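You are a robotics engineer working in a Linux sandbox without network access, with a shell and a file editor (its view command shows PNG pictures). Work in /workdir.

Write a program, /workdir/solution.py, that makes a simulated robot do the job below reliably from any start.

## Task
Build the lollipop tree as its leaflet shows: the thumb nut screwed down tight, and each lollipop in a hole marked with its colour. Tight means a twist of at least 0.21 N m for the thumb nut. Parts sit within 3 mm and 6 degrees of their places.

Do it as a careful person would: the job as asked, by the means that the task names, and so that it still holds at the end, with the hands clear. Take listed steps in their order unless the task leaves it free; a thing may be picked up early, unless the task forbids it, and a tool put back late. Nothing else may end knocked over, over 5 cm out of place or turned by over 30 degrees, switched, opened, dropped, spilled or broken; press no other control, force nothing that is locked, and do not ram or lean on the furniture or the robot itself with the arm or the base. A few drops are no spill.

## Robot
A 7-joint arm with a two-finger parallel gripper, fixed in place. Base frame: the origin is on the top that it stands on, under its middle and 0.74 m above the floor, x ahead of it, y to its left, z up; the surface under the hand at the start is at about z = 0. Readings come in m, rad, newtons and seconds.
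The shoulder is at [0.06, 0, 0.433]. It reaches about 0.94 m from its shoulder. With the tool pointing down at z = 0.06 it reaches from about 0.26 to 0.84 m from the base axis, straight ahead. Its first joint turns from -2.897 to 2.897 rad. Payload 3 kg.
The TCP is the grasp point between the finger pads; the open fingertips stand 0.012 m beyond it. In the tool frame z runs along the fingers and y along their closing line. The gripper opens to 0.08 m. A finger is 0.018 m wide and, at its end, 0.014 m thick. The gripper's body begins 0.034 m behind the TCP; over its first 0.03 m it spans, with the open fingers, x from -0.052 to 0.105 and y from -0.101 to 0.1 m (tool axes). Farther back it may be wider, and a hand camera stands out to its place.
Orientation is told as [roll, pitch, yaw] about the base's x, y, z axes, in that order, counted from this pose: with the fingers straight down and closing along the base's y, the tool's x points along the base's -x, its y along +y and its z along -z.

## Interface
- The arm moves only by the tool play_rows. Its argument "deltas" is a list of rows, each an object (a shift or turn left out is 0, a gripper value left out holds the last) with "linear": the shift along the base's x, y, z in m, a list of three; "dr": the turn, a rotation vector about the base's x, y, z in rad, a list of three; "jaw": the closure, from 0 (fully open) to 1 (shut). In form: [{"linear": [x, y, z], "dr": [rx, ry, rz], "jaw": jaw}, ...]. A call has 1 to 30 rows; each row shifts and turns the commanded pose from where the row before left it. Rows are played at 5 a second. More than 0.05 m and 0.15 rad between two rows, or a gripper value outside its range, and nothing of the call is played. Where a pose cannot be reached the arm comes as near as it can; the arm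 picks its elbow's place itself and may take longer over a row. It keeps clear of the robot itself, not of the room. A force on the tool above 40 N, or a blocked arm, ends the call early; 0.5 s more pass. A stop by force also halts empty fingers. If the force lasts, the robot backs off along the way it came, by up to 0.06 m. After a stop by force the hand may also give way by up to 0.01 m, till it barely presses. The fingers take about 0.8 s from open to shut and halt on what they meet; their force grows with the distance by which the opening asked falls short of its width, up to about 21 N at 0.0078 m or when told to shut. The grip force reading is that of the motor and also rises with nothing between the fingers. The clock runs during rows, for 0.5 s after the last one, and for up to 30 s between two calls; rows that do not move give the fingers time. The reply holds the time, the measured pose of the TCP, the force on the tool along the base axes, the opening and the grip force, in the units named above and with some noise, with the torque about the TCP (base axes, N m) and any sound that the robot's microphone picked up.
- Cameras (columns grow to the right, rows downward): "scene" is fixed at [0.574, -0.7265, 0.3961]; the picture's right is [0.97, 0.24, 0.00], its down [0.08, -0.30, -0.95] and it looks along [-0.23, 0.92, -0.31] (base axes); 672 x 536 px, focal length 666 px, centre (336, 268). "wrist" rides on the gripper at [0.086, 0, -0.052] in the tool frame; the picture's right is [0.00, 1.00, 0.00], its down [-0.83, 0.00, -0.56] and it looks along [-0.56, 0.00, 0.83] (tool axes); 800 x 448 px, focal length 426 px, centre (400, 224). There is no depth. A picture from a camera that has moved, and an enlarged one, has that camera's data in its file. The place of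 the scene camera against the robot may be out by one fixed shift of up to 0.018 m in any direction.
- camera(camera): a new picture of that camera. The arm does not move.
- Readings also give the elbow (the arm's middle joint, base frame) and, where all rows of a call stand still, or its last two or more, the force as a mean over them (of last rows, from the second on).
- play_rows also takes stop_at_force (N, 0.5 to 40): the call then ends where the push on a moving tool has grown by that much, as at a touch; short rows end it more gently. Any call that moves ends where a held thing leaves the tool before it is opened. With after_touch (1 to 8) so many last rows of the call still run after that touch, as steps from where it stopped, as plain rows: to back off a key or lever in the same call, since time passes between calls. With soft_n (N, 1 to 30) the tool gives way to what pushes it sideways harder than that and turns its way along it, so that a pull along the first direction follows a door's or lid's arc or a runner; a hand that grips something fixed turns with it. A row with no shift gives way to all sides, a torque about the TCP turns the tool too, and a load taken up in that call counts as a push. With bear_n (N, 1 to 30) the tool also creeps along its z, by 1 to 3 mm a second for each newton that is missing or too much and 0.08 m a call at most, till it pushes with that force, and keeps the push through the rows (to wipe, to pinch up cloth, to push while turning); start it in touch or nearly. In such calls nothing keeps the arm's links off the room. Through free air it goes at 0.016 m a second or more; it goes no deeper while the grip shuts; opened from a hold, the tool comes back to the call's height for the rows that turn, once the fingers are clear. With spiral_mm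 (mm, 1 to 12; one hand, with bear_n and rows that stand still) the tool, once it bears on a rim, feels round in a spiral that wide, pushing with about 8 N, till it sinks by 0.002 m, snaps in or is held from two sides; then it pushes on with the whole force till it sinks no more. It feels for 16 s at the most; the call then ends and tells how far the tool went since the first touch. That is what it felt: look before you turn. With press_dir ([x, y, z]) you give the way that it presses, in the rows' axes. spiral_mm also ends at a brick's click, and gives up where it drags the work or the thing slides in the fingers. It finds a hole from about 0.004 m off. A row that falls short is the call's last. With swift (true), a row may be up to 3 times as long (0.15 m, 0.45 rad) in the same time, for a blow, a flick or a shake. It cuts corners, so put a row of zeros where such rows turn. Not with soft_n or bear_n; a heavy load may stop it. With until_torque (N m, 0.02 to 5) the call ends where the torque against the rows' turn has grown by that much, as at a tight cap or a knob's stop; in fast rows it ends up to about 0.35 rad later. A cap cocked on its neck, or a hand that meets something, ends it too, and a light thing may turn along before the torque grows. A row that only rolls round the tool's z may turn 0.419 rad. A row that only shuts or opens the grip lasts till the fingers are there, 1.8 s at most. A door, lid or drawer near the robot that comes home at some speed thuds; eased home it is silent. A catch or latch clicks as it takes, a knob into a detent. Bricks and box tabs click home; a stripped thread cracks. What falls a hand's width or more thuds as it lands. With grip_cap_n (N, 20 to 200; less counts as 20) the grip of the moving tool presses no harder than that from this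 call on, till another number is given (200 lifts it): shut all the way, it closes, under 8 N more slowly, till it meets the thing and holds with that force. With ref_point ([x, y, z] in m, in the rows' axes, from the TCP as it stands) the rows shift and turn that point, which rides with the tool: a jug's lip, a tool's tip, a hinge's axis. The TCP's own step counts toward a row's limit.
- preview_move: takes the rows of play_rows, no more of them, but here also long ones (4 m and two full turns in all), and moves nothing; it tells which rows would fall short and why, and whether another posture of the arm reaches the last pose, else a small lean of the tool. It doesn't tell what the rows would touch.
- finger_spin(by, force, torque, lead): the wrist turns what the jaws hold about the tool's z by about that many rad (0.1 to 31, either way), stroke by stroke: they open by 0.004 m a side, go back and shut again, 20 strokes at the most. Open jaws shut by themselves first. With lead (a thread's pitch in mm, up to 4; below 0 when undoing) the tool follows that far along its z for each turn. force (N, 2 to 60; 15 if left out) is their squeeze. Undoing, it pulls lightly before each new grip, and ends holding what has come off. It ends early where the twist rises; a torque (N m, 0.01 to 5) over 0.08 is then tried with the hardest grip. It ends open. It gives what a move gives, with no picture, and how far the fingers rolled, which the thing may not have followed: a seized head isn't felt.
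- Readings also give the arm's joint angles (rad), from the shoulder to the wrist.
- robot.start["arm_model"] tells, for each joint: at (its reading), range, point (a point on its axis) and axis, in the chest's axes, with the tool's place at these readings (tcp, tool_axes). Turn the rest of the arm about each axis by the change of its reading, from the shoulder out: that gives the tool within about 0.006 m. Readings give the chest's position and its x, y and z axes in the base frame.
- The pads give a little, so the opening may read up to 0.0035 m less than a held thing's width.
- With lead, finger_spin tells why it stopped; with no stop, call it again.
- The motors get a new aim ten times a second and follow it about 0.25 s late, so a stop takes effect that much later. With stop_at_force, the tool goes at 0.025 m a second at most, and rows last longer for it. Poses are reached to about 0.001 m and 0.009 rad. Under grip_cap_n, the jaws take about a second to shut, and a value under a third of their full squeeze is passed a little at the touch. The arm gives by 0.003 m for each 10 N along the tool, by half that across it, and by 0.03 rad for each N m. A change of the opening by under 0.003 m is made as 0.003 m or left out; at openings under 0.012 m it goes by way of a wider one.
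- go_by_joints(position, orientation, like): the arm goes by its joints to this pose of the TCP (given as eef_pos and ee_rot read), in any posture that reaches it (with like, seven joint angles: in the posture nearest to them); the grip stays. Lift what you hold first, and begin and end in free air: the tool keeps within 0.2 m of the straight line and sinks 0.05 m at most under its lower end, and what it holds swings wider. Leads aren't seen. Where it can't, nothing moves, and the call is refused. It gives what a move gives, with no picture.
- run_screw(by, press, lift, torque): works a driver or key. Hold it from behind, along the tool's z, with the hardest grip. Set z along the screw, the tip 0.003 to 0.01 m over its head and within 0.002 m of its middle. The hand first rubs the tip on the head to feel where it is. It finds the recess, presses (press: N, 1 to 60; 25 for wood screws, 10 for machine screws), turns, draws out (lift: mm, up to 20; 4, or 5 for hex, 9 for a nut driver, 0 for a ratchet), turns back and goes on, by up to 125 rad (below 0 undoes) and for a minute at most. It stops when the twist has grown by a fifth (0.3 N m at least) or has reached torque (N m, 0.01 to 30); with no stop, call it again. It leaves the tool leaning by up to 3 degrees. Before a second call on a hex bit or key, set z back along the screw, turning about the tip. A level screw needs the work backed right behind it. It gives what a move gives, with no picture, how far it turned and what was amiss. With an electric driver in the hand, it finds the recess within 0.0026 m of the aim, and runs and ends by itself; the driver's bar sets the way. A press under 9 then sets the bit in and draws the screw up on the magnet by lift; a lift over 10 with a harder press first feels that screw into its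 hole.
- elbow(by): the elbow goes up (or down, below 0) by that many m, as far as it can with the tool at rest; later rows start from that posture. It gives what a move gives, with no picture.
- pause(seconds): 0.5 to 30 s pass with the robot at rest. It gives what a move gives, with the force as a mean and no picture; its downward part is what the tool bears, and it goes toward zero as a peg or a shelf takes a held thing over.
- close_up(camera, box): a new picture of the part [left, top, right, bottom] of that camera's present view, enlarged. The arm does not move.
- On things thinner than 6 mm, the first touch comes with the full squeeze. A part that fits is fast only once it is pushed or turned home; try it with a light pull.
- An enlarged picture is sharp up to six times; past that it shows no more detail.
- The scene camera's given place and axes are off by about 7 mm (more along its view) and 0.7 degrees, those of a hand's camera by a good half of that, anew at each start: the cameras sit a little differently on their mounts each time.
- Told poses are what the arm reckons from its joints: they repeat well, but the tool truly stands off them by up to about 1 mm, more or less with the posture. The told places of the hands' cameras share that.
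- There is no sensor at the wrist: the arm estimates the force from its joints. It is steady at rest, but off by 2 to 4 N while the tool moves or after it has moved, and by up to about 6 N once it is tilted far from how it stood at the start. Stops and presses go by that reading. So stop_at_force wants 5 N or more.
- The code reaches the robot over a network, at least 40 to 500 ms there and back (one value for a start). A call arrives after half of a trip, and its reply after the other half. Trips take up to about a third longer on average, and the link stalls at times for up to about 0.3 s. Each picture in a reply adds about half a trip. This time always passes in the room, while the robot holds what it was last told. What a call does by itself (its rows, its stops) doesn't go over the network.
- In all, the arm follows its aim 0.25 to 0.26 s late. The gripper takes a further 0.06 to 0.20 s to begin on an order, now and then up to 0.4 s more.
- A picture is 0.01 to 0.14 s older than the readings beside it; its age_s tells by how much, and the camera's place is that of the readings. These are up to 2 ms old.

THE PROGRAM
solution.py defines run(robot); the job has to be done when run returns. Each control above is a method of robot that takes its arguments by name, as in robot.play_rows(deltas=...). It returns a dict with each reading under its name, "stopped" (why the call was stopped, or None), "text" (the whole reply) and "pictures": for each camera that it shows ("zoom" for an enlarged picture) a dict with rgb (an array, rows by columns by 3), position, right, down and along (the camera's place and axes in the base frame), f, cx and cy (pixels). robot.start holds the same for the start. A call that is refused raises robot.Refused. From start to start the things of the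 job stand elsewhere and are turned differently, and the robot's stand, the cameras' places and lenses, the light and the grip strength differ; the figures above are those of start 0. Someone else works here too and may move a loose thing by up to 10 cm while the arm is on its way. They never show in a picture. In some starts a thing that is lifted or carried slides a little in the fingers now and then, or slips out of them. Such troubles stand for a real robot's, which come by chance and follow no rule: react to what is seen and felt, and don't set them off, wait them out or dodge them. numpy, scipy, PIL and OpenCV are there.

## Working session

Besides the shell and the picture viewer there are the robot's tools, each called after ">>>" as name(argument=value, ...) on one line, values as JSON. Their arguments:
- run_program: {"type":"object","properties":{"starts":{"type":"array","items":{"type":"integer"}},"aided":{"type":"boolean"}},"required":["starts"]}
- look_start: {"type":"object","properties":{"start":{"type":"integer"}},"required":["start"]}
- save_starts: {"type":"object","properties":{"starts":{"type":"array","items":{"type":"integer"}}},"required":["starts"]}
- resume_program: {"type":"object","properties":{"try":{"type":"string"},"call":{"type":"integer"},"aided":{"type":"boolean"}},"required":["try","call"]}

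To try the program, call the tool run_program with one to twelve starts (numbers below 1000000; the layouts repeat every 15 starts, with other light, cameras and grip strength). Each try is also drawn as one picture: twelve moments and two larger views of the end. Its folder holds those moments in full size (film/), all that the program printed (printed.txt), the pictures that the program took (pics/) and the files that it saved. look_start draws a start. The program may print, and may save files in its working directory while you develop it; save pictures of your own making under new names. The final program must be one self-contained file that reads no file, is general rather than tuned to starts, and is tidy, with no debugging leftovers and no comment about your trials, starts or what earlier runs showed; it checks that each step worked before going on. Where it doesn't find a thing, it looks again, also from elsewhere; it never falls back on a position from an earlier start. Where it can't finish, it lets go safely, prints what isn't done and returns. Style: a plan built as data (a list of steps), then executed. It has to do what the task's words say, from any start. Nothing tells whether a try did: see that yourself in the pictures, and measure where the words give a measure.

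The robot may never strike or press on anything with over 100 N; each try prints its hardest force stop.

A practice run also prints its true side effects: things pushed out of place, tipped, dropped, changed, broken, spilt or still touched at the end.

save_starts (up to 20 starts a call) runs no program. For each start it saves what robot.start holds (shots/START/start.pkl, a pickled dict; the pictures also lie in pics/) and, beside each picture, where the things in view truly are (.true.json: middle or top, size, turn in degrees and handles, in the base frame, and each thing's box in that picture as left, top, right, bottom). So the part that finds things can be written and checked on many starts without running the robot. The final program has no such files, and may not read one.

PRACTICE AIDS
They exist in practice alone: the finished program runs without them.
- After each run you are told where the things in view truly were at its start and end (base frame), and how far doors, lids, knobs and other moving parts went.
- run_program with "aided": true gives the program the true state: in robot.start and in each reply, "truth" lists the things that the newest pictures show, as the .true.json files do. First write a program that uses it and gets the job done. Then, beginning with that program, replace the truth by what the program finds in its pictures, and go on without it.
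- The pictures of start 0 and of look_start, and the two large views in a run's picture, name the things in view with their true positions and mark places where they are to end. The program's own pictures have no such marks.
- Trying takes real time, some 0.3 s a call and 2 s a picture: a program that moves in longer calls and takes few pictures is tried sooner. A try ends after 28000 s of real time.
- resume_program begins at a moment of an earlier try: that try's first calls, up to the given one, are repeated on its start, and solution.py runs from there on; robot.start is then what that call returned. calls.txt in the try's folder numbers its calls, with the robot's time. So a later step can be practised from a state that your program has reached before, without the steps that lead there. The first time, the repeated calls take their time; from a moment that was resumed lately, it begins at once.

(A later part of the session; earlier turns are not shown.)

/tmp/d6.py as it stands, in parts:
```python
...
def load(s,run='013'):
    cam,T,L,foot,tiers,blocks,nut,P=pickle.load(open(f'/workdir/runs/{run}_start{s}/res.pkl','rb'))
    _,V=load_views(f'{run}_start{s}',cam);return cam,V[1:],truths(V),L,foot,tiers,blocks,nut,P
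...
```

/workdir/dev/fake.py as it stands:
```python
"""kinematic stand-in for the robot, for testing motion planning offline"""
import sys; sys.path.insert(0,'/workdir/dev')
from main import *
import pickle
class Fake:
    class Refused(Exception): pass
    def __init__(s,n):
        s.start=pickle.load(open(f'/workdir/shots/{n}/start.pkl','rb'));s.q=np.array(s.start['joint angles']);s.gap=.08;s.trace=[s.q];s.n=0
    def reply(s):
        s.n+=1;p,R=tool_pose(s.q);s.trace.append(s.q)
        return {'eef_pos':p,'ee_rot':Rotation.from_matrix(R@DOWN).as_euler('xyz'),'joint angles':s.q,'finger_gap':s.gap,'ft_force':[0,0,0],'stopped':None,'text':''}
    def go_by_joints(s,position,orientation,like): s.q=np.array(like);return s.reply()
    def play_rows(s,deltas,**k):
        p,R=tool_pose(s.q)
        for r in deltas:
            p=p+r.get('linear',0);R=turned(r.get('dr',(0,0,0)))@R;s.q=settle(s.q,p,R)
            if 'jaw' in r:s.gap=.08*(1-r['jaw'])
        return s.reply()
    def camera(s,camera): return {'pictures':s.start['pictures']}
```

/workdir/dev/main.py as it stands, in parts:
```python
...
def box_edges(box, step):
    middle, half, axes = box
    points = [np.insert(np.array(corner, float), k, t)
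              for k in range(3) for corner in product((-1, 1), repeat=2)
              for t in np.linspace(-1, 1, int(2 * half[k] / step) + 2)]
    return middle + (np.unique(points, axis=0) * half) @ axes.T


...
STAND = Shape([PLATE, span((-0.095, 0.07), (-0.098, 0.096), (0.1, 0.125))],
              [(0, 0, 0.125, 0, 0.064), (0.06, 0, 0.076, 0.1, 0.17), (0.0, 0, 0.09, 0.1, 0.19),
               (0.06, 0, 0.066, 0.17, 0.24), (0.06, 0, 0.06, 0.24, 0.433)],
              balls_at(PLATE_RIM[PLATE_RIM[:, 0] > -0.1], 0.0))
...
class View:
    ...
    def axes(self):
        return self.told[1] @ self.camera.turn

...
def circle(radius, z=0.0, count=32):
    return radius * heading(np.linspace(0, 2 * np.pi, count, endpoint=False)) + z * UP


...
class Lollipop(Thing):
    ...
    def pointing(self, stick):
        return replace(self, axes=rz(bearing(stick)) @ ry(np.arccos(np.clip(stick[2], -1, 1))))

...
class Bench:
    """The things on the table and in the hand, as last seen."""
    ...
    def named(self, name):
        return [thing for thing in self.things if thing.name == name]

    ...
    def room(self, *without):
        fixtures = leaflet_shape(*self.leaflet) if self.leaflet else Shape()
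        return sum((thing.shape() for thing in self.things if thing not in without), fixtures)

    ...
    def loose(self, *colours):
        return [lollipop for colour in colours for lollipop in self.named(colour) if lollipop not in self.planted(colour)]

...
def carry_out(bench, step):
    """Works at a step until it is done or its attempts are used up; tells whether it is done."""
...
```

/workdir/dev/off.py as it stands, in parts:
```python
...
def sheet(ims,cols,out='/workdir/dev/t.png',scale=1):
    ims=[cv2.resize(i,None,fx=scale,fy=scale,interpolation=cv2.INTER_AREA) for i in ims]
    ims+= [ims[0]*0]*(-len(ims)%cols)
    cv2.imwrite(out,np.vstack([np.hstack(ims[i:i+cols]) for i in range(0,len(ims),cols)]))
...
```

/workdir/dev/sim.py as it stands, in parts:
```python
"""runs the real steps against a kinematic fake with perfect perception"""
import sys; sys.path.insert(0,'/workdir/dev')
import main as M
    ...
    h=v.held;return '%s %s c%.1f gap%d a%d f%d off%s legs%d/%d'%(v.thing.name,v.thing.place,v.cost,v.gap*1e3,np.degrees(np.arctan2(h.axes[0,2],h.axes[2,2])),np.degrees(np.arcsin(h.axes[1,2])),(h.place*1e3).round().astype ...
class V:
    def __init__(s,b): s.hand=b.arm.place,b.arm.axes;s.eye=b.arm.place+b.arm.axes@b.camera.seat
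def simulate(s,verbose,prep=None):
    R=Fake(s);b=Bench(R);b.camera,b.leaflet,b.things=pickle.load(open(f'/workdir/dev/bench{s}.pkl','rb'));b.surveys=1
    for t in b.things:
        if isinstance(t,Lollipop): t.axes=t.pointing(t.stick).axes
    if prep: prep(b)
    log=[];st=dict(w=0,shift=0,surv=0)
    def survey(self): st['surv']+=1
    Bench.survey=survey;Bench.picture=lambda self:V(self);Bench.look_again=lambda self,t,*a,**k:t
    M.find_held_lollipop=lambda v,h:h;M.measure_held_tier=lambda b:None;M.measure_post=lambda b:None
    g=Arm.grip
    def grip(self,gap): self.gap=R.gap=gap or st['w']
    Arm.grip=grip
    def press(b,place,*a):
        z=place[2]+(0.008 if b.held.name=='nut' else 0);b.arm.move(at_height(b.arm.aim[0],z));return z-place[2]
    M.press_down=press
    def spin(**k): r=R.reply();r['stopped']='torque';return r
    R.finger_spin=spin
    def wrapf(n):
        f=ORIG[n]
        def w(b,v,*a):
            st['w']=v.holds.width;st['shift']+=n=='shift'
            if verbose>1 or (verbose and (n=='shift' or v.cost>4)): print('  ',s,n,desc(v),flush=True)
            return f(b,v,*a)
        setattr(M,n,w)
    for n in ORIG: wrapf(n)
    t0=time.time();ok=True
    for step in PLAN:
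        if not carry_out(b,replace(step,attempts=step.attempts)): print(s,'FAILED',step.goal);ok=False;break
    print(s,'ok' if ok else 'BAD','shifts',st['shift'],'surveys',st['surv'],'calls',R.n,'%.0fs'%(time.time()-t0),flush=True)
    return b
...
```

```bash
cd /workdir; cat /tmp/simA.txt; grep -v '^   #' runs/014_start8/printed.txt | cut -c1-170 | head -150; grep -n 'stopped\|REFUSED' runs/014_start8/printed.txt | cut -c1-250 | head -50
```

```text
   0 shift red [0.4  0.18 0.01] c0.4 gap42 a-75 f0 off[0 0 3] legs1/1
   0 shift yellow [0.35 0.32 0.01] c0.9 gap42 a-105 f0 off[0 0 3] legs1/1
   0 shift yellow [0.47 0.17 0.01] c2.2 gap42 a-75 f45 off[-3  0  5] legs1/1
   0 shift green [0.45 0.21 0.01] c0.7 gap42 a-90 f-14 off[0 0 3] legs1/1
   0 shift green [0.7  0.13 0.01] c0.3 gap42 a-90 f0 off[0 0 3] legs1/1
   0 shift green [0.57 0.06 0.01] c2.5 gap13 a-90 f0 off[40  0  9] legs1/1
   0 take red [ 0.31 -0.15  0.01] c5.8 gap42 a39 f-24 off[-3  0  5] legs1/1
   0 shift red [ 0.63 -0.11  0.01] c0.2 gap42 a-75 f0 off[0 0 3] legs2/1
red lollipop 4 in its hole: there is no way to plant the red lollipop; looking again
red lollipop 4 in its hole: there is no way to plant the red lollipop; looking again
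red lollipop 4 in its hole: there is no way to plant the red lollipop; looking again
red lollipop 4 in its hole: there is no way to plant the red lollipop; looking again
red lollipop 4 in its hole: there is no way to plant the red lollipop; looking again
red lollipop 4 in its hole: there is no way to plant the red lollipop; looking again
red lollipop 4 in its hole: there is no way to plant the red lollipop; looking again
red lollipop 4 in its hole: there is no way to plant the red lollipop; looking again
red lollipop 4 in its hole: there is no way to plant the red lollipop; looking again
0 FAILED red lollipop 4 in its hole
0 BAD shifts 7 surveys 9 calls 248 59s
   1 shift red [ 0.36 -0.24  0.01] c0.2 gap42 a-90 f0 off[0 0 3] legs1/1
   1 shift red [ 0.39 -0.32  0.01] c0.5 gap42 a75 f0 off[0 0 3] legs1/1
   1 shift green [ 0.28 -0.33  0.01] c2.3 gap36 a-75 f45 off[-3  0  5] legs1/1
   1 shift red [ 0.25 -0.41  0.01] c2.4 gap36 a-90 f-44 off[-3  0  5] legs1/1
   1 shift red [0.52 0.02 0.01] c0.7 gap42 a90 f0 off[0 0 3] legs1/1
yellow lollipop 4 in its hole: there is no way to plant the yellow lollipop; looking again
   1 carry yellow [ 0.17 -0.21  0.12] c6.8 gap32 a34 f0 off[-3  0  5] legs1/2
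1 ok shifts 5 surveys 1 calls 234 42s
   2 shift yellow [ 0.2  -0.31  0.01] c0.3 gap42 a-90 f0 off[0 0 3] legs1/1
   2 shift green [ 0.44 -0.24  0.01] c0.7 gap22 a75 f0 off[-48   0  -7] legs1/1
   2 shift red [ 0.28 -0.31  0.01] c1.3 gap13 a90 f0 off[-40   0   8] legs1/1
   2 shift green [ 0.43 -0.41  0.01] c2.3 gap36 a90 f-44 off[3 0 5] legs1/1
green lollipop 4 in its hole: there is no way to take a green lollipop; looking again
green lollipop 4 in its hole: there is no way to take a green lollipop; looking again
green lollipop 4 in its hole: there is no way to take a green lollipop; looking again
green lollipop 4 in its hole: there is no way to take a green lollipop; looking again
green lollipop 4 in its hole: there is no way to take a green lollipop; looking again
green lollipop 4 in its hole: there is no way to take a green lollipop; looking again
green lollipop 4 in its hole: there is no way to take a green lollipop; looking again
green lollipop 4 in its hole: there is no way to take a green lollipop; looking again
green lollipop 4 in its hole: there is no way to take a green lollipop; looking again
green lollipop 4 in its hole: there is no way to take a green lollipop; looking again
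2 FAILED green lollipop 4 in its hole
2 BAD shifts 4 surveys 10 calls 90 44s
   3 shift red [0.4  0.01 0.01] c0.9 gap36 a-75 f0 off[0 0 7] legs1/1
   3 shift green [ 0.81 -0.23  0.01] c0.5 gap42 a-105 f0 off[0 0 3] legs1/1
   3 shift red [ 0.54 -0.03  0.01] c2.6 gap22 a-75 f0 off[58  0 -7] legs1/1
   3 shift yellow [ 0.8  -0.12  0.01] c0.4 gap42 a90 f0 off[0 0 3] legs1/1
   3 shift yellow [ 0.65 -0.    0.01] c3.5 gap36 a-90 f-54 off[-5  0  5] legs1/1
3 ok shifts 5 surveys 0 calls 213 39s
   5 shift yellow [ 0.47 -0.1   0.01] c1.3 gap36 a-75 f29 off[0 0 3] legs1/1
   5 shift yellow [0.5  0.08 0.01] c1.5 gap36 a-75 f-29 off[0 0 3] legs1/1
   5 shift green [0.39 0.39 0.01] c0.3 gap42 a75 f0 off[0 0 3] legs2/2
red lollipop 2 in its hole: there is no free way; looking again
   5 take red [0.2  0.38 0.01] c5.8 gap42 a34 f-12 off[-3  0  5] legs1/1
yellow lollipop 1 in its hole: there is no free way; looking again
yellow lollipop 1 in its hole: there is no free way; looking again
yellow lollipop 1 in its hole: there is no free way; looking again
5 ok shifts 3 surveys 4 calls 236 86s
   6 shift red [ 0.49 -0.24  0.01] c0.2 gap42 a90 f0 off[0 0 3] legs1/1
   6 shift green [ 0.44 -0.31  0.01] c0.5 gap22 a90 f0 off[-40   0   6] legs1/1
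   6 shift red [ 0.3  -0.52  0.01] c2.9 gap13 a-90 f0 off[50  0  9] legs1/1
   6 shift red [ 0.49 -0.05  0.01] c3.5 gap36 a-75 f55 off[-6  0  5] legs1/1
   6 shift yellow [0.31 0.15 0.01] c0.5 gap42 a-75 f0 off[0 0 3] legs1/1
   6 shift yellow [ 0.31 -0.6   0.01] c0.8 gap22 a90 f0 off[-40   0   7] legs1/1
   6 shift yellow [ 0.61 -0.53  0.01] c1.0 gap22 a105 f0 off[-39   0  18] legs1/1
yellow lollipop 4 in its hole: there is no free way; looking again
6 ok shifts 7 surveys 1 calls 238 69s
   7 shift yellow [ 0.47 -0.    0.01] c0.8 gap36 a75 f0 off[0 0 7] legs1/1
   7 shift green [ 0.38 -0.07  0.01] c1.7 gap42 a-90 f29 off[-3  0  5] legs1/1
   7 shift green [ 0.44 -0.19  0.01] c4.1 gap42 a-75 f-55 off[-5  0  5] legs1/1
   7 take green [ 0.44 -0.19  0.01] c4.1 gap42 a-75 f-55 off[-5  0  5] legs1/1
   7 shift red [ 0.26 -0.33  0.01] c1.7 gap22 a90 f0 off[-60   0   9] legs1/1
yellow lollipop 4 in its hole: there is no way to take a yellow lollipop; looking again
yellow lollipop 4 in its hole: there is no way to take a yellow lollipop; looking again
yellow lollipop 4 in its hole: there is no way to take a yellow lollipop; looking again
yellow lollipop 4 in its hole: there is no way to take a yellow lollipop; looking again
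yellow lollipop 4 in its hole: there is no way to take a yellow lollipop; looking again
yellow lollipop 4 in its hole: there is no way to take a yellow lollipop; looking again
yellow lollipop 4 in its hole: there is no way to take a yellow lollipop; looking again
yellow lollipop 4 in its hole: there is no way to take a yellow lollipop; looking again
yellow lollipop 4 in its hole: there is no way to take a yellow lollipop; looking again
yellow lollipop 4 in its hole: there is no way to take a yellow lollipop; looking again
7 FAILED yellow lollipop 4 in its hole
7 BAD shifts 4 surveys 10 calls 188 66s
   9 shift green [ 0.43 -0.24  0.01] c0.3 gap42 a75 f0 off[0 0 3] legs1/1
   9 shift yellow [ 0.17 -0.16  0.01] c1.2 gap22 a90 f0 off[-40   0   8] legs1/1
   9 shift yellow [ 0.48 -0.19  0.01] c2.3 gap42 a-105 f45 off[-3  0  5] legs1/1
green lollipop 4 in its hole: there is no way to take a green lollipop; looking again
green lollipop 4 in its hole: there is no way to take a green lollipop; looking again
green lollipop 4 in its hole: there is no way to take a green lollipop; looking again
green lollipop 4 in its hole: there is no way to take a green lollipop; looking again
green lollipop 4 in its hole: there is no way to take a green lollipop; looking again
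green lollipop 4 in its hole: there is no way to take a green lollipop; looking again
green lollipop 4 in its hole: there is no way to take a green lollipop; looking again
green lollipop 4 in its hole: there is no way to take a green lollipop; looking again
green lollipop 4 in its hole: there is no way to take a green lollipop; looking again
green lollipop 4 in its hole: there is no way to take a green lollipop; looking again
9 FAILED green lollipop 4 in its hole
9 BAD shifts 3 surveys 10 calls 86 63s
   10 shift green [0.57 0.1  0.01] c0.2 gap42 a75 f0 off[0 0 3] legs1/1
   10 shift green [ 0.46 -0.17  0.01] c0.2 gap42 a75 f0 off[0 0 3] legs1/1
   10 shift red [ 0.46 -0.1   0.01] c0.6 gap42 a90 f0 off[0 0 3] legs2/1
   10 shift green [0.52 0.14 0.01] c1.6 gap42 a90 f29 off[0 0 7] legs1/1
   10 shift red [ 0.72 -0.    0.01] c0.3 gap42 a90 f0 off[0 0 3] legs1/1
   10 shift yellow [ 0.74 -0.31  0.01] c0.2 gap42 a-90 f0 off[0 0 3] legs1/1
   10 shift yellow [ 0.81 -0.1   0.01] c0.3 gap42 a-90 f0 off[0 0 3] legs1/1
10 ok shifts 7 surveys 0 calls 225 57s
   11 shift yellow [ 0.22 -0.45  0.01] c0.2 gap42 a-90 f0 off[0 0 3] legs1/1
   11 shift red [ 0.24 -0.38  0.01] c0.4 gap42 a-75 f0 off[0 0 3] legs2/1
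   11 shift red [ 0.41 -0.24  0.01] c0.9 gap36 a90 f0 off[0 0 7] legs1/1
   11 shift green [ 0.41 -0.66  0.01] c1.7 gap42 a-75 f-30 off[-3  0  5] legs1/1
   11 shift green [ 0.48 -0.27  0.01] c2.1 gap32 a75 f30 off[0 0 7] legs1/1
   11 shift yellow [ 0.48 -0.38  0.01] c1.7 gap42 a90 f-30 off[0 0 7] legs1/1
   11 carry yellow [ 0.23 -0.21  0.12] c6.5 gap32 a39 f0 off[0 0 7] legs1/2
11 ok shifts 6 surveys 0 calls 212 47s
   12 shift red [ 0.51 -0.16  0.01] c1.9 gap42 a90 f-29 off[0 0 7] legs1/1
   12 shift green [ 0.47 -0.16  0.01] c1.7 gap42 a59 f-29 off[0 0 7] legs1/1
   12 shift red [ 0.48 -0.07  0.01] c1.6 gap32 a75 f-30 off[0 0 3] legs1/1
   12 shift yellow [ 0.49 -0.28  0.01] c3.3 gap42 a75 f-55 off[6 0 7] legs1/1
   12 shift yellow [0.49 0.03 0.01] c3.4 gap36 a90 f55 off[6 0 5] legs1/1
yellow lollipop 4 in its hole: there is no way to take a yellow lollipop; looking again
yellow lollipop 4 in its hole: there is no way to take a yellow lollipop; looking again
yellow lollipop 4 in its hole: there is no way to take a yellow lollipop; looking again
yellow lollipop 4 in its hole: there is no way to take a yellow lollipop; looking again
yellow lollipop 4 in its hole: there is no way to take a yellow lollipop; looking again
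yellow lollipop 4 in its hole: there is no way to take a yellow lollipop; looking again
yellow lollipop 4 in its hole: there is no way to take a yellow lollipop; looking again
yellow lollipop 4 in its hole: there is no way to take a yellow lollipop; looking again
yellow lollipop 4 in its hole: there is no way to take a yellow lollipop; looking again
yellow lollipop 4 in its hole: there is no way to take a yellow lollipop; looking again
12 FAILED yellow lollipop 4 in its hole
12 BAD shifts 5 surveys 10 calls 199 36s
   13 shift red [0.59 0.09 0.01] c0.9 gap22 a75 f0 off[-39   0  -3] legs1/1
   13 shift green [0.45 0.15 0.01] c0.9 gap36 a75 f0 off[0 0 7] legs1/1
   13 shift yellow [0.54 0.11 0.01] c1.3 gap42 a45 f-14 off[0 0 7] legs1/1
   13 shift green [ 0.49 -0.06  0.01] c1.5 gap36 a75 f0 off[0 0 7] legs1/1
   13 shift red [0.77 0.02 0.01] c0.5 gap42 a105 f0 off[0 0 3] legs1/1
   13 shift red [0.37 0.38 0.01] c0.6 gap42 a90 f0 off[0 0 3] legs1/1
   13 shift yellow [0.42 0.28 0.01] c4.8 gap36 a74 f-54 off[5 0 8] legs1/1
   13 take yellow [0.42 0.28 0.01] c4.8 gap36 a74 f-54 off[5 0 8] legs1/1
13 ok shifts 7 surveys 0 calls 235 39s
   14 shift green [0.5  0.04 0.01] c0.2 gap42 a90 f0 off[0 0 3] legs1/1
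   14 shift green [ 0.08 -0.2   0.01] c3.0 gap36 a-119 f44 off[-5  0  5] legs1/1
   14 shift red [0.77 0.04 0.01] c0.6 gap42 a-90 f0 off[0 0 3] legs1/1
   14 shift red [ 0.54 -0.15  0.01] c2.3 gap13 a90 f0 off[-60   0   9] legs1/1
   14 shift yellow [ 0.52 -0.17  0.01] c1.7 gap42 a90 f-30 off[0 0 7] legs1/1
   14 carry yellow [0.28 0.1  0.12] c12.6 gap32 a39 f0 off[0 0 7] legs1/2
yellow lollipop 4 in its hole: there is no free way; looking again
   14 carry yellow [0.28 0.1  0.12] c10.7 gap32 a39 f0 off[0 0 7] legs1/2
yellow lollipop 4 in its hole: there is no free way; looking again
   14 carry yellow [0.28 0.1  0.12] c10.6 gap32 a39 f0 off[0 0 7] legs1/2
14 ok shifts 5 surveys 2 calls 226 68s
===== the parts found @0
> survey @0
< survey  20.6s
      foot [ 0.4075 -0.0319  0.    ] yaw-45.0 tilt0.0
      large tier [0.2572 0.13   0.    ] yaw32.4 tilt0.0
      small tier [ 0.4826 -0.1987  0.    ] yaw-44.6 tilt0.0
      wide block [ 0.6325 -0.1038  0.    ] yaw-45.1 tilt0.0
      long block [0.3531 0.2679 0.    ] yaw-45.0 tilt0.0
      red [ 0.3646 -0.1733  0.0129]>[-0.991 -0.033 -0.131]
      red [0.2319 0.2829 0.0129]>[-0.718  0.683 -0.136]
      red [0.5577 0.0494 0.0129]>[-0.987  0.092 -0.135]
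      red [0.3943 0.3774 0.0129]>[-0.031  0.99  -0.139]
      yellow [0.5106 0.137  0.0129]>[ 0.349 -0.927 -0.137]
      yellow [0.1234 0.3397 0.0129]>[ 0.821  0.554 -0.137]
      yellow [ 0.6962 -0.0376  0.0129]>[-0.116  0.984 -0.137]
      yellow [ 0.812  -0.0516  0.0129]>[ 0.475 -0.872 -0.119]
      green [0.4522 0.1611 0.0129]>[ 0.762  0.633 -0.138]
      green [0.6449 0.0324 0.0129]>[-0.893  0.432 -0.124]
      green [ 0.5407 -0.1128  0.0129]>[ 0.463 -0.877 -0.125]
      green [ 0.7823 -0.2192  0.0129]>[-0.591 -0.797 -0.125]
      nut [ 0.5468 -0.3675  0.    ] yaw0.0 tilt0.0
===== room round the foot @26
> free_lollipop @26
> shift @26 red [ 0.3646 -0.1733  0.0129] c0.3 gap42 a75 f0 off[0 0 3] legs1/1
> take @26 red [ 0.3646 -0.1733  0.0129] c0.3 gap42 a75 f0 off[0 0 3] legs1/1
> approach @26 red [ 0.3646 -0.1733  0.0129] c0.3 gap42 a75 f0 off[0 0 3] legs1/1
> look_again @29 red [ 0.3646 -0.1733  0.0129]>[-0.991 -0.033 -0.131]
< look_again red [ 0.365  -0.1727  0.0129]>[-0.991 -0.013 -0.131] 0.1s
< approach red [ 0.365  -0.1727  0.0129]>[-0.991 -0.013 -0.131] 0.1s
> put_down @32
> let_go @34 red [ 0.3274 -0.2496  0.0139] c1.0 gap42 a75 f0 off[0 0 3] legs1/1 red [ 0.3274 -0.2496  0.0139]>[-0.495  0.858 -0.137]
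< put_down red [ 0.3274 -0.2496  0.0139]>[-0.495  0.858 -0.137] 0.2s
> look_again @37 red [ 0.3274 -0.2496  0.0139]>[-0.495  0.858 -0.137]
< look_again red [ 0.3275 -0.2495  0.0139]>[-0.493  0.859 -0.137] 0.0s
< free_lollipop  4.1s
===== room round the foot @37
> free_lollipop @37
> shift @37 yellow [0.5106 0.137  0.0129] c1.0 gap36 a-90 f0 off[0 0 7] legs1/1
> take @37 yellow [0.5106 0.137  0.0129] c1.0 gap36 a-90 f0 off[0 0 7] legs1/1
> approach @37 yellow [0.5106 0.137  0.0129] c1.0 gap36 a-90 f0 off[0 0 7] legs1/1
> look_again @41 yellow [0.5106 0.137  0.0129]>[ 0.349 -0.927 -0.137]
< look_again yellow [0.5105 0.1383 0.0129]>[ 0.35  -0.927 -0.137] 0.0s
< approach yellow [0.5105 0.1383 0.0129]>[ 0.35  -0.927 -0.137] 0.3s
> put_down @44
> let_go @47 yellow [ 0.4046 -0.361   0.0139] c1.8 gap42 a-89 f0 off[0 0 7] legs1/1 yellow [ 0.4046 -0.361   0.0139]>[ 0.858  0.495 -0.137]
< put_down yellow [ 0.4046 -0.361   0.0139]>[ 0.858  0.495 -0.137] 0.2s
> look_again @50 yellow [ 0.4046 -0.361   0.0139]>[ 0.858  0.495 -0.137]
room round the foot: the yellow lollipop is not where it was; looking again
> recover @50
> survey @51
< survey  17.8s
      foot [ 0.4074 -0.0316  0.    ] yaw-45.0 tilt0.0
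      large tier [0.2573 0.13   0.    ] yaw32.4 tilt0.0
      small tier [ 0.4828 -0.1985  0.    ] yaw-44.5 tilt0.0
      wide block [ 0.6328 -0.1035  0.    ] yaw-45.0 tilt0.0
      long block [0.3533 0.2679 0.    ] yaw-45.0 tilt0.0
      red [0.5577 0.0496 0.0129]>[-0.987  0.089 -0.134]
      red [ 0.3274 -0.2502  0.0129]>[-0.491  0.865 -0.1  ]
      red [0.232  0.2829 0.0129]>[-0.721  0.68  -0.135]
      red [0.3943 0.3774 0.0129]>[-0.032  0.99  -0.137]
      yellow [ 0.6963 -0.0373  0.0129]>[-0.119  0.984 -0.133]
      yellow [ 0.3939 -0.3312  0.0129]>[ 0.98   0.167 -0.108]
      yellow [ 0.8123 -0.0511  0.0129]>[ 0.482 -0.865 -0.137]
      yellow [0.1233 0.3399 0.0129]>[ 0.827  0.547 -0.133]
      green [0.6449 0.0326 0.0129]>[-0.891  0.434 -0.133]
      green [0.4523 0.1613 0.0129]>[ 0.766  0.628 -0.137]
      green [ 0.5406 -0.1126  0.0129]>[ 0.47  -0.873 -0.128]
      green [ 0.7826 -0.2186  0.0129]>[-0.595 -0.792 -0.134]
      nut [ 0.5475 -0.3669  0.    ] yaw0.0 tilt0.0
< recover  17.8s
===== room round the foot @81
> free_lollipop @81
> shift @81 green [0.4523 0.1613 0.0129] c1.3 gap22 a-90 f0 off[40  0  7] legs1/1
> take @81 green [0.4523 0.1613 0.0129] c1.3 gap22 a-90 f0 off[40  0  7] legs1/1
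> approach @81 green [0.4523 0.1613 0.0129] c1.3 gap22 a-90 f0 off[40  0  7] legs1/1
> look_again @85 green [0.4523 0.1613 0.0129]>[ 0.766  0.628 -0.137]
< look_again green [0.452  0.1617 0.0129]>[ 0.759  0.636 -0.137] 0.0s
< approach green [0.452  0.1617 0.0129]>[ 0.759  0.636 -0.137] 0.3s
> put_down @88
> let_go @90 green [ 0.6639 -0.3277  0.0139] c2.6 gap22 a-90 f0 off[40  0  8] legs1/1 green [ 0.6639 -0.3277  0.0139]>[-0.    -0.991 -0.137]
< put_down green [ 0.6639 -0.3277  0.0139]>[-0.    -0.991 -0.137] 0.2s
> look_again @93 green [ 0.6639 -0.3277  0.0139]>[-0.    -0.991 -0.137]
< look_again green [ 0.6747 -0.329   0.0139]>[-0.116 -0.984 -0.137] 0.1s
===== room round the foot @93
> free_lollipop @93
> shift_neighbour @93
< shift_neighbour False 0.1s
===== the large tier on the post @93
> measure_post @93
> look_again @95 foot [ 0.4074 -0.0316  0.    ] yaw-45.0 tilt0.0
< look_again foot [ 0.4076 -0.0312  0.    ] yaw-45.0 tilt0.0 0.0s
> find_post @96 foot [ 0.4076 -0.0312  0.    ] yaw-45.0 tilt0.0
< find_post post [ 0.4077 -0.0309  0.    ] yaw41.3 tilt0.0 0.0s
> take @96 large tier [0.2573 0.13   0.    ] c0.5 gap60 a116 f0 off[-43   0  21] legs2/1
> approach @96 large tier [0.2573 0.13   0.    ] c0.5 gap60 a116 f0 off[-43   0  21] legs2/1
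> look_again @99 large tier [0.2573 0.13   0.    ] yaw32.4 tilt0.0
< look_again large tier [0.2572 0.1304 0.    ] yaw32.3 tilt0.0 0.1s
< approach large tier [0.2572 0.1304 0.    ] yaw32.3 tilt0.0 0.1s
> measure_held_tier @102
> carry @103 large tier [ 0.4077 -0.0309  0.035 ] c0.1 gap60 a115 f0 off[-43   0  21] legs1/1
> measure_held_tier @105
> press_down @107 [ 0.4079 -0.0309  0.0833] 0.004
< press_down -0.0003 0.0s
> let_go @109 large tier [ 0.4077 -0.0309  0.035 ] c0.1 gap60 a115 f0 off[-43   0  21] legs1/1 large tier [ 0.4077 -0.0309  0.035 ] yaw41.3 tilt0.0
> follow_tree @112 large tier [ 0.4077 -0.0309  0.035 ] yaw41.3 tilt0.0
> look_again @112 large tier [ 0.4077 -0.0309  0.035 ] yaw41.3 tilt0.0
< look_again large tier [ 0.4083 -0.031   0.0352] yaw41.3 tilt0.0 0.1s
< follow_tree large tier [ 0.4083 -0.031   0.0352] yaw41.3 tilt0.0 0.1s
===== the small tier on the post @112
> take @112 small tier [ 0.4828 -0.1985  0.    ] c0.1 gap60 a123 f0 off[-32   0  21] legs1/1
> approach @112 small tier [ 0.4828 -0.1985  0.    ] c0.1 gap60 a123 f0 off[-32   0  21] legs1/1
> look_again @116 small tier [ 0.4828 -0.1985  0.    ] yaw-44.5 tilt0.0
< look_again small tier [ 0.4832 -0.1982  0.    ] yaw-44.5 tilt0.0 0.0s
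< approach small tier [ 0.4832 -0.1982  0.    ] yaw-44.5 tilt0.0 0.3s
> measure_held_tier @119
> carry @120 small tier [ 0.4083 -0.031   0.095 ] c0.1 gap60 a123 f0 off[-32   0  21] legs1/1
> measure_held_tier @122
> press_down @124 [ 0.4084 -0.0317  0.134 ] 0.004
< press_down -0.0012 0.0s
> let_go @125 small tier [ 0.4083 -0.031   0.095 ] c0.1 gap60 a123 f0 off[-32   0  21] legs1/1 small tier [ 0.4083 -0.031   0.095 ] yaw41.3 tilt0.0
> follow_tree @128 small tier [ 0.4083 -0.031   0.095 ] yaw41.3 tilt0.0
> look_again @128 small tier [ 0.4083 -0.031   0.095 ] yaw41.3 tilt0.0
< look_again small tier [ 0.4079 -0.0311  0.0948] yaw41.2 tilt0.0 0.0s
< follow_tree small tier [ 0.4079 -0.0311  0.0948] yaw41.2 tilt0.0 0.0s
===== the thumb nut tight @128
> take @128 nut [ 0.5475 -0.3669  0.    ] c0.9 gap52 a180 f0 off[ 0  0 16] legs1/1
> approach @128 nut [ 0.5475 -0.3669  0.    ] c0.9 gap52 a180 f0 off[ 0  0 16] legs1/1
> look_again @131 nut [ 0.5475 -0.3669  0.    ] yaw0.0 tilt0.0
< look_again nut [ 0.5457 -0.3666  0.    ] yaw0.0 tilt0.0 0.0s
< approach nut [ 0.5457 -0.3666  0.    ] yaw0.0 tilt0.0 0.1s
> carry @134 nut [ 0.4079 -0.0311  0.145 ] c2.1 gap52 a180 f0 off[ 1  0 16] legs1/1
> follow_tree @136 small tier [ 0.4079 -0.0311  0.095 ] yaw41.2 tilt0.0
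> look_again @136 small tier [ 0.4079 -0.0311  0.095 ] yaw41.2 tilt0.0
< look_again small tier [ 0.4076 -0.0307  0.0948] yaw41.3 tilt0.0 0.0s
< follow_tree small tier [ 0.4076 -0.0307  0.0948] yaw41.3 tilt0.0 0.0s
> press_down @137 [ 0.4082 -0.031   0.1608] 0.002
< press_down 0.0127 0.0s
> feel_for_post @138
> follow_tree @144 large tier [ 0.4076 -0.0307  0.035 ] yaw41.3 tilt0.0
> look_again @144 large tier [ 0.4076 -0.0307  0.035 ] yaw41.3 tilt0.0
< look_again large tier [ 0.4081 -0.031   0.0348] yaw40.9 tilt0.0 0.1s
< follow_tree large tier [ 0.4081 -0.031   0.0348] yaw40.9 tilt0.0 0.1s
> follow_tree @144 small tier [ 0.4081 -0.031   0.095 ] yaw40.9 tilt0.0
> look_again @144 small tier [ 0.4081 -0.031   0.095 ] yaw40.9 tilt0.0
< look_again small tier [ 0.4077 -0.0313  0.0949] yaw40.7 tilt0.0 0.0s
< follow_tree small tier [ 0.4077 -0.0313  0.0949] yaw40.7 tilt0.0 0.0s
> look_again @144 nut [ 0.4079 -0.0317  0.145 ] yaw-0.6 tilt0.0
< look_again nut [ 0.4079 -0.0317  0.1435] yaw-0.6 tilt0.0 0.0s
===== green lollipop 1 in its hole @144
> pick_for_planting @144 green
211:   # 109 play_rows {'stop_at_force': 10, 'rows': 4} t208 [ 0.4084 -0.0306  0.084 ] F [0.2 2.5 0.2] g 0.0352 stopped in row 4: the force on the tool changed by as much as was asked; the commanded pose now lies on the row's line, as far along as th
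243:   # 125 play_rows {'stop_at_force': 10, 'rows': 19} t231 [ 0.4082 -0.0314  0.1338] F [-2.1  1.1 -0.7] g 0.0313 stopped in row 19: the force on the tool changed by as much as was asked; the commanded pose now lies on the row's line, as far along 
274:   # 138 play_rows {'stop_at_force': 6, 'rows': 13} t251 [ 0.4086 -0.0307  0.1745] F [-0.2  1.8 -0.1] g 0.0306 stopped in row 6: the force on the tool changed by as much as was asked; the commanded pose now lies on the row's line, as far along as
277:   # 139 play_rows {'bear_n': 10, 'spiral_mm': 4, 'press_dir': [0, 0, -1], 'rows': 5} t257 [ 0.408  -0.0309  0.1691] F [-2.8 -3.4  1.6] g 0.0301 the tool went since the first touch: [-0.0001, 0.0, -0.0001] | stopped in row 5: it sank and bears ag
280:   # 142 finger_spin {'by': 31, 'force': 15, 'torque': 0.3, 'lead': 1.25} t433 [ 0.4083 -0.0308  0.1659] F [-0.9 -0.1  0. ] g 0.0474 fingers rolled: 6.353 | strokes: 5 | stopped: the twist at the wrist rose to the torque asked for
360:   # 183 play_rows {'stop_at_force': 6, 'rows': 13} t497 [ 0.377  -0.0287  0.1806] F [-1.9  2.9  1.1] g 0.0251 stopped in row 13: the force on the tool changed by as much as was asked; the commanded pose now lies on the row's line, as far along a
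404:   # 204 play_rows {'stop_at_force': 6, 'rows': 13} t528 [0.4159 0.0125 0.1825] F [0.7 2.9 0.8] g 0.026 stopped in row 13: the force on the tool changed by as much as was asked; the commanded pose now lies on the row's line, as far along as the t
473:   # 236 play_rows {'stop_at_force': 6, 'rows': 13} t581 [ 0.4085 -0.0757  0.1806] F [-1.   0.1 -1.1] g 0.0248 stopped in row 13: the force on the tool changed by as much as was asked; the commanded pose now lies on the row's line, as far along a
540:   # 264 play_rows {'stop_at_force': 6, 'rows': 13} t626 [ 0.4521 -0.0357  0.1797] F [-0.5  2.3 -0.1] g 0.0251 stopped in row 13: the force on the tool changed by as much as was asked; the commanded pose now lies on the row's line, as far along a
569:   # 278 go_by_joints REFUSED it found no way there; nothing moved
585:   # 286 play_rows {'stop_at_force': 6, 'rows': 13} t660 [0.3531 0.033  0.1208] F [1.1 0.3 0.5] g 0.0248 stopped in row 13: the force on the tool changed by as much as was asked; the commanded pose now lies on the row's line, as far along as the 
629:   # 307 play_rows {'stop_at_force': 6, 'rows': 13} t696 [ 0.348  -0.0882  0.1193] F [-1.8 -0.5  1.8] g 0.0258 stopped in row 13: the force on the tool changed by as much as was asked; the commanded pose now lies on the row's line, as far along a
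709:   # 351 play_rows {'stop_at_force': 6, 'rows': 13} t767 [0.4686 0.0295 0.144 ] F [2.  0.9 0. ] g 0.0246 stopped in row 4: the force on the tool changed by as much as was asked; the commanded pose now lies on the row's line, as far along as the t
715:   # 355 play_rows {'stop_at_force': 6, 'rows': 13} t770 [0.4692 0.0313 0.1441] F [ 1.2  1.7 -0.7] g 0.0246 stopped in row 4: the force on the tool changed by as much as was asked; the commanded pose now lies on the row's line, as far along as th
720:   # 358 play_rows {'stop_at_force': 6, 'rows': 13} t774 [0.4681 0.0288 0.1444] F [ 0.5  1.7 -0.7] g 0.0246 stopped in row 4: the force on the tool changed by as much as was asked; the commanded pose now lies on the row's line, as far along as th
725:   # 361 play_rows {'stop_at_force': 6, 'rows': 13} t778 [0.4691 0.0339 0.1272] F [-0.5 -0.1  0.4] g 0.0246 stopped in row 13: the force on the tool changed by as much as was asked; the commanded pose now lies on the row's line, as far along as t
802:   # 399 play_rows {'stop_at_force': 6, 'rows': 13} t849 [ 0.4617 -0.0952  0.1227] F [-0.3  1.5  0. ] g 0.0251 stopped in row 13: the force on the tool changed by as much as was asked; the commanded pose now lies on the row's line, as far along a
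845:   # 419 play_rows {'stop_at_force': 6, 'rows': 13} t884 [0.4161 0.0519 0.1211] F [2.1 1.1 0.2] g 0.0251 stopped in row 13: the force on the tool changed by as much as was asked; the commanded pose now lies on the row's line, as far along as the 
888:   # 441 go_by_joints REFUSED it found no way there; nothing moved
890:   # 443 go_by_joints REFUSED it found no way there; nothing moved
908:   # 453 play_rows {'stop_at_force': 6, 'rows': 13} t942 [ 0.3243 -0.0307  0.1247] F [-0.1 -1.8  0.5] g 0.0246 stopped in row 13: the force on the tool changed by as much as was asked; the commanded pose now lies on the row's line, as far along a
970:   # 486 play_rows {'stop_at_force': 6, 'rows': 13} t1001 [ 0.4073 -0.1131  0.1204] F [-0.8  1.2  0.1] g 0.0253 stopped in row 13: the force on the tool changed by as much as was asked; the commanded pose now lies on the row's line, as far along 
```

View /workdir/runs/014_start8/film.png

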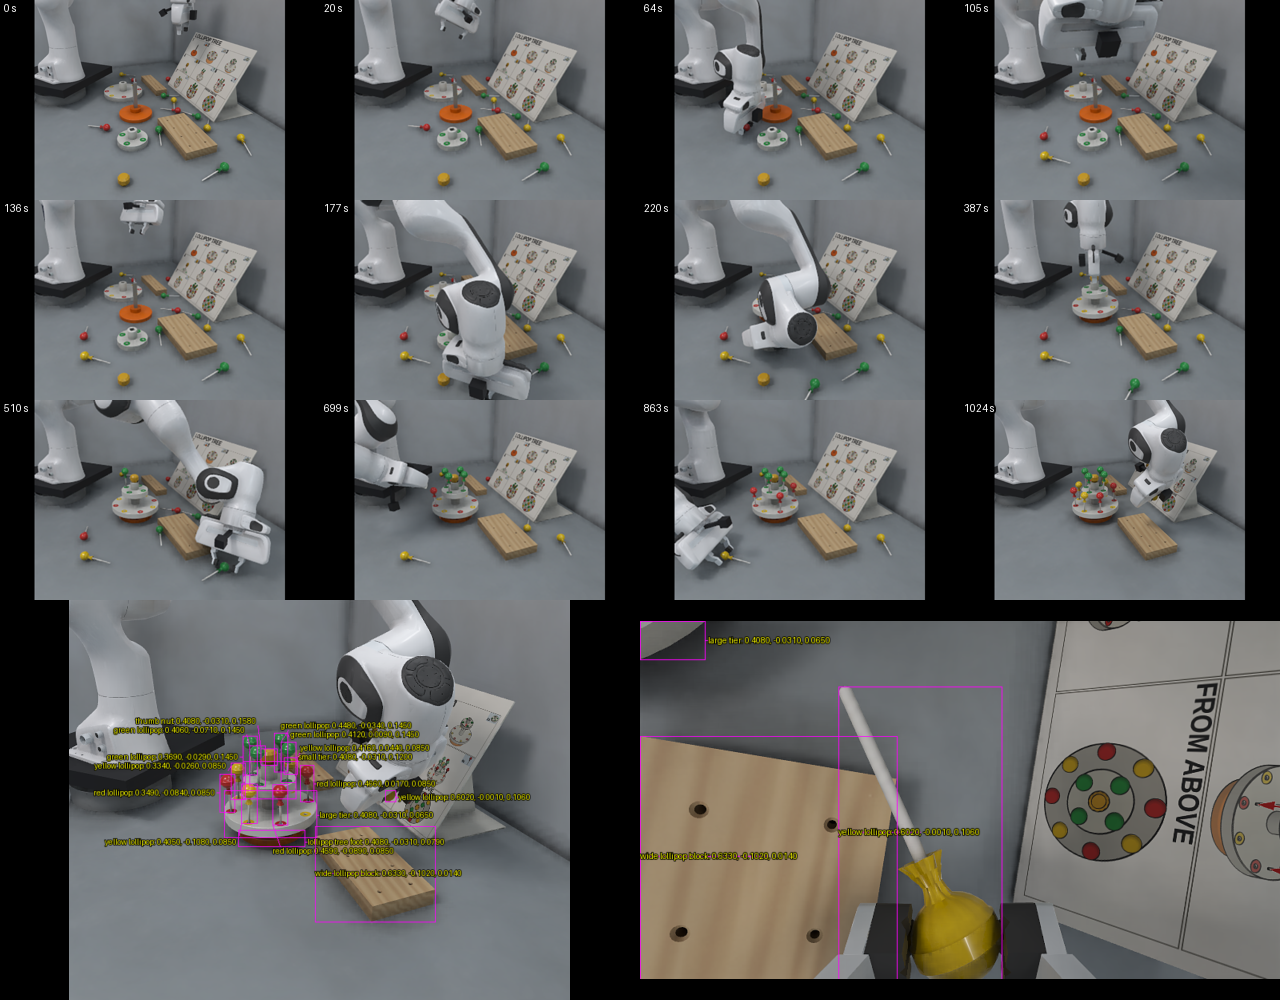

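```bash
cd /workdir && cat > dev/ev.sh <<'E'
#!/bin/bash
# events of a run
for d in /workdir/runs/$1*; do echo "## $(basename $d): $(grep -c '^   #' $d/printed.txt) calls, $(grep -c '^> shift @' $d/printed.txt) shifts, $(grep -c '^> survey' $d/printed.txt) surveys, $(grep '^< press_down' $d/printed.txt | awk '$3>0.0075' | wc -l) misses"
awk '/^   # /{n=$2} /looking again|^Not done|^The tree|Error|Traceback|KeyboardInt/{print "   @" n, $0}' $d/printed.txt | cut -c1-200; done
E
cat > dev/at.sh <<'E'
#!/bin/bash
# lines of a run between two calls
awk -v a=$2 -v b=$3 '/^   # /{n=$2} n>=a && n<=b' /workdir/runs/$1/printed.txt | sed -e 's/; the commanded pose now.*//' -e "s/'stop_at_force'/saf/" -e 's/play_rows//' -e 's/the force on the tool changed by as much as was asked/touch/' | cut -c1-${4:-170}
E
chmod +x dev/*.sh; dev/ev.sh 014; dev/at.sh 014_start8 42 50; dev/at.sh 014_start8 343 364; grep '^< press_down' runs/014_start8/printed.txt | awk '{printf $3" "}'
```

```text
## 014_start8: 500 calls, 6 shifts, 2 surveys, 4 misses
   @50 room round the foot: the yellow lollipop is not where it was; looking again
   @500 Traceback (most recent call last):
   @500     if s.n>s.limit: raise KeyboardInterrupt('call limit')
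   @500 KeyboardInterrupt: call limit
   # 42  {saf: 8, 'rows': 3} t86 [0.5101 0.137  0.021 ] F [-1.2  1.  -0.5] g 0.0361 
< approach yellow [0.5105 0.1383 0.0129]>[ 0.35  -0.927 -0.137] 0.3s
   # 43  {'rows': 1, 'jaw': 1.0} t87 [0.5101 0.137  0.0209] F [-1.   1.1 -0.7] g 0.0253 
   # 44  {'rows': 5} t89 [0.5097 0.1365 0.1007] F [0.2 1.3 0.7] g 0.0253 
> put_down @44
   # 45 go_by_joints {} t91 [ 0.5464 -0.1063  0.1033] F [-2.   0.1 -0.1] g 0.0253 
   # 46 go_by_joints {} t93 [ 0.4052 -0.3595  0.1011] F [-1.1  1.4  0.8] g 0.0253 
   # 47  {saf: 8, 'rows': 4} t97 [ 0.4056 -0.36    0.0223] F [-1.2  1.6 -0.1] g 0.0253 
> let_go @47 yellow [ 0.4046 -0.361   0.0139] c1.8 gap42 a-89 f0 off[0 0 7] legs1/1 yellow [ 0.4046 -0.361   0.0139]>[ 0.858  0.495 -0.137]
   # 48  {'rows': 1, 'jaw': 0.47} t98 [ 0.4056 -0.36    0.0223] F [-1.2  1.3  0. ] g 0.0421 
   # 49  {'rows': 4} t99 [ 0.4109 -0.3498  0.091 ] F [-1.3  0.3 -0.4] g 0.0421 
< put_down yellow [ 0.4046 -0.361   0.0139]>[ 0.858  0.495 -0.137] 0.2s
   # 50 camera
> look_again @50 yellow [ 0.4046 -0.361   0.0139]>[ 0.858  0.495 -0.137]
room round the foot: the yellow lollipop is not where it was; looking again
> recover @50
   # 343 go_by_joints {} t757 [0.6451 0.1103 0.6133] F [-0.6 -0.1 -1.4] g 0.0246 
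   # 344 go_by_joints {} t759 [0.5274 0.1427 0.2009] F [-1.   1.2 -1.4] g 0.0246 
   # 345 go_by_joints {} t761 [0.4682 0.0727 0.1563] F [0.7 2.8 0.3] g 0.0246 
   # 346 go_by_joints {} t762 [0.4671 0.0287 0.2319] F [ 0.6  1.8 -1.5] g 0.0246 
   # 347 go_by_joints {} t763 [0.4671 0.0289 0.1715] F [ 0.9  1.8 -1.3] g 0.0246 
   # 348  {saf: 8, 'rows': 1} t765 [0.4668 0.0287 0.1499] F [ 0.9  1.2 -0.1] g 0.0246 
   # 349 camera
> follow_tree @349 large tier [ 0.4077 -0.031   0.035 ] yaw40.9 tilt0.0
> look_again @349 large tier [ 0.4077 -0.031   0.035 ] yaw40.9 tilt0.0
< look_again large tier [ 0.4088 -0.0309  0.035 ] yaw40.8 tilt0.0 0.1s
< follow_tree large tier [ 0.4088 -0.0309  0.035 ] yaw40.8 tilt0.0 0.1s
> put_tip_in @349 [0.467  0.0194 0.0545] [0.4825 0.127  0.1265]
   # 350  {'rows': 1} t766 [0.4685 0.0293 0.1472] F [ 1.   0.9 -0.1] g 0.0246 
> press_down @350 [0.4685 0.0293 0.1272] 0.002
   # 351  {saf: 6, 'rows': 13} t767 [0.4686 0.0295 0.144 ] F [2.  0.9 0. ] g 0.0246 stopped in row 4: touch
< press_down 0.0158 0.0s
   # 352  {'rows': 1} t768 [0.4684 0.0295 0.1478] F [ 0.8  0.4 -0.9] g 0.0246 
   # 353  {'rows': 1} t768 [0.4682 0.0306 0.1486] F [ 0.3  0.6 -0.9] g 0.0246 
   # 354  {'rows': 1} t769 [0.4688 0.0312 0.1477] F [ 0.3  0.3 -1.3] g 0.0246 
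> press_down @354 [0.4688 0.0312 0.1277] 0.002
   # 355  {saf: 6, 'rows': 13} t770 [0.4692 0.0313 0.1441] F [ 1.2  1.7 -0.7] g 0.0246 stopped in row 4: touch
< press_down 0.0154 0.0s
   # 356  {'rows': 1} t771 [0.4685 0.0317 0.1485] F [-0.5  1.9 -1.5] g 0.0246 
   # 357  {'rows': 1} t772 [0.4678 0.0285 0.1481] F [-0.7  1.9 -1.7] g 0.0246 
> press_down @357 [0.4678 0.0285 0.1281] 0.002
   # 358  {saf: 6, 'rows': 13} t774 [0.4681 0.0288 0.1444] F [ 0.5  1.7 -0.7] g 0.0246 stopped in row 4: touch
< press_down 0.0153 0.0s
   # 359  {'rows': 1} t774 [0.4677 0.0285 0.1478] F [ 0.6  0.7 -2.1] g 0.0246 
   # 360  {'rows': 2} t775 [0.4689 0.0345 0.1485] F [ 1.   1.5 -2.1] g 0.0246 
> press_down @360 [0.4689 0.0345 0.1285] 0.002
   # 361  {saf: 6, 'rows': 13} t778 [0.4691 0.0339 0.1272] F [-0.5 -0.1  0.4] g 0.0246 stopped in row 13: touch
< press_down -0.0023 0.0s
> let_go @361 red [0.466  0.0194 0.12  ] c0.4 gap42 a44 f0 off[-2  0 12] legs1/1 red [0.467  0.0194 0.12  ]>[ 0.  0. -1.]
   # 362  {'rows': 1, 'jaw': 0.47} t780 [0.4687 0.0348 0.1271] F [-0.5  0.5 -1. ] g 0.0416 
   # 363  {'rows': 4} t781 [0.4763 0.0834 0.1777] F [ 1.4  1.7 -1.7] g 0.0416 
   # 364 camera
> look_again @364 red [0.467  0.0194 0.12  ]>[ 0.  0. -1.]
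< look_again red [0.4651 0.011  0.1173]>[ 0.  0. -1.] 0.1s
===== red lollipop 4 in its hole @364
> pick_for_planting @364 red
> free_lollipop @364
> shift @364 red [0.3943 0.3774 0.0129] c1.2 gap42 a-119 f-14 off[-3  0  5] legs2/2
> take @364 red [0.3943 0.3774 0.0129] c1.2 gap42 a-119 f-14 off[-3  0  5] legs2/2
> approach @364 red [0.3943 0.3774 0.0129] c1.2 gap42 a-119 f-14 off[-3  0  5] legs2/2
-0.0003 -0.0012 0.0127 -0.0012 -0.0024 -0.0003 -0.0019 -0.0016 -0.0006 0.0158 0.0154 0.0153 -0.0023 -0.0013 -0.0021 -0.0008 -0.0012 
```

```bash
cd /workdir && export OMP_NUM_THREADS=1 OPENBLAS_NUM_THREADS=1; python - <<'E'
import re
s=open('dev/sim.py').read()
s=s.replace("""        if not carry_out(b,replace(step,attempts=step.attempts)): print(s,'FAILED',step.goal);ok=False;break
""","""        st['surv0']=st['surv']
        try: done=carry_out(b,step)
        except StopIteration: done=False
        if not done:
            print(s,'FAILED',step.goal);ok=False;pickle.dump((b.things,b.arm.q,b.setbacks),open(f'/tmp/fail{s}.pkl','wb'));break
""").replace("    def survey(self): st['surv']+=1\n","""    def survey(self):
        st['surv']+=1
        if st['surv']-st['surv0']>=PATIENCE: raise StopIteration
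""").replace("class V:","PATIENCE=3\nclass V:")
open('dev/sim.py','w').write(s)
E
cp /tmp/g1.py dev/g1.py; cat > dev/g2.py <<'E'
import sys; sys.path.insert(0,'/workdir/dev')
from off import *
from fake import Fake
from sim import desc
np.set_printoptions(precision=3,suppress=True,linewidth=220)
def mk(s,fail=False):
    b=Bench(Fake(s));b.camera,b.leaflet,b.things=pickle.load(open(f'/workdir/dev/bench{s}.pkl','rb'));b.surveys=1
    for t in b.things:
        if isinstance(t,Lollipop): t.axes=t.pointing(t.stick).axes
    if fail: b.things,b.arm.q,_=pickle.load(open(f'/tmp/fail{s}.pkl','rb'))
    return b
def plot(b,marks=(),title=''):
    im=np.full((440,620,3),235,np.uint8);P=lambda p:(int(310-p[1]*420),int(390-p[0]*420))
    r=b.room()+STAND
    for m,h,a in r.boxes:
        cv2.polylines(im,[cv2.convexHull(np.int32([P(p) for p in box_edges((m,h,a),1.)]))],True,(90,90,90) if h.max()<.5 else (200,170,170))
    for x,y,rr,lo,hi in r.drums: cv2.circle(im,P((x,y)),int(rr*420),(120,120,120))
    for t in b.things:
        if isinstance(t,Lollipop):
            c=dict(red=(0,0,255),green=(0,160,0),yellow=(0,190,230))[t.name];cv2.circle(im,P(t.place),5,c,-1);cv2.line(im,P(t.place),P(t.tip),c,2)
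    for m in marks: cv2.circle(im,P(m),11,(255,0,255),1)
    cv2.putText(im,str(title),(5,20),0,.7,(0,0,0),2)
    return im
E
(python dev/sim.py 0 0 2 4 > /tmp/a.txt &  python dev/sim.py 0 7 9 12 > /tmp/b.txt; wait); grep FAIL /tmp/a.txt /tmp/b.txt; python - <<'E'
import sys; sys.path.insert(0,'/workdir/dev')
from g2 import *
ims=[]
for s,c in ((0,'red'),(2,'green'),(4,'nut'),(7,'yellow'),(9,'green'),(12,'yellow')):
    b=mk(s,True);L=b.loose(c) if c!='nut' else b.named(c);print(s,[(l.place,l.axes[:,2]) for l in L]);ims.append(plot(b,[l.place for l in L],s))
sheet(ims,2)
E
```

```text
/tmp/a.txt:0 FAILED red lollipop 4 in its hole
/tmp/a.txt:2 FAILED green lollipop 4 in its hole
/tmp/a.txt:4 FAILED the thumb nut tight
/tmp/b.txt:7 FAILED yellow lollipop 4 in its hole
/tmp/b.txt:9 FAILED green lollipop 4 in its hole
/tmp/b.txt:12 FAILED yellow lollipop 4 in its hole
0 [(array([ 0.326, -0.271,  0.014]), array([ 0.   ,  0.991, -0.137]))]
2 [(array([ 0.256, -0.435,  0.013]), array([ 0.066,  0.99 , -0.124]))]
4 [(array([ 0.391, -0.482,  0.   ]), array([0., 0., 1.]))]
7 [(array([ 0.668, -0.022,  0.013]), array([-0.641, -0.756, -0.131]))]
9 [(array([ 0.491, -0.451,  0.013]), array([ 0.017, -0.01 ,  1.   ]))]
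12 [(array([ 0.449, -0.37 ,  0.013]), array([-0.01 ,  0.991, -0.135]))]
```

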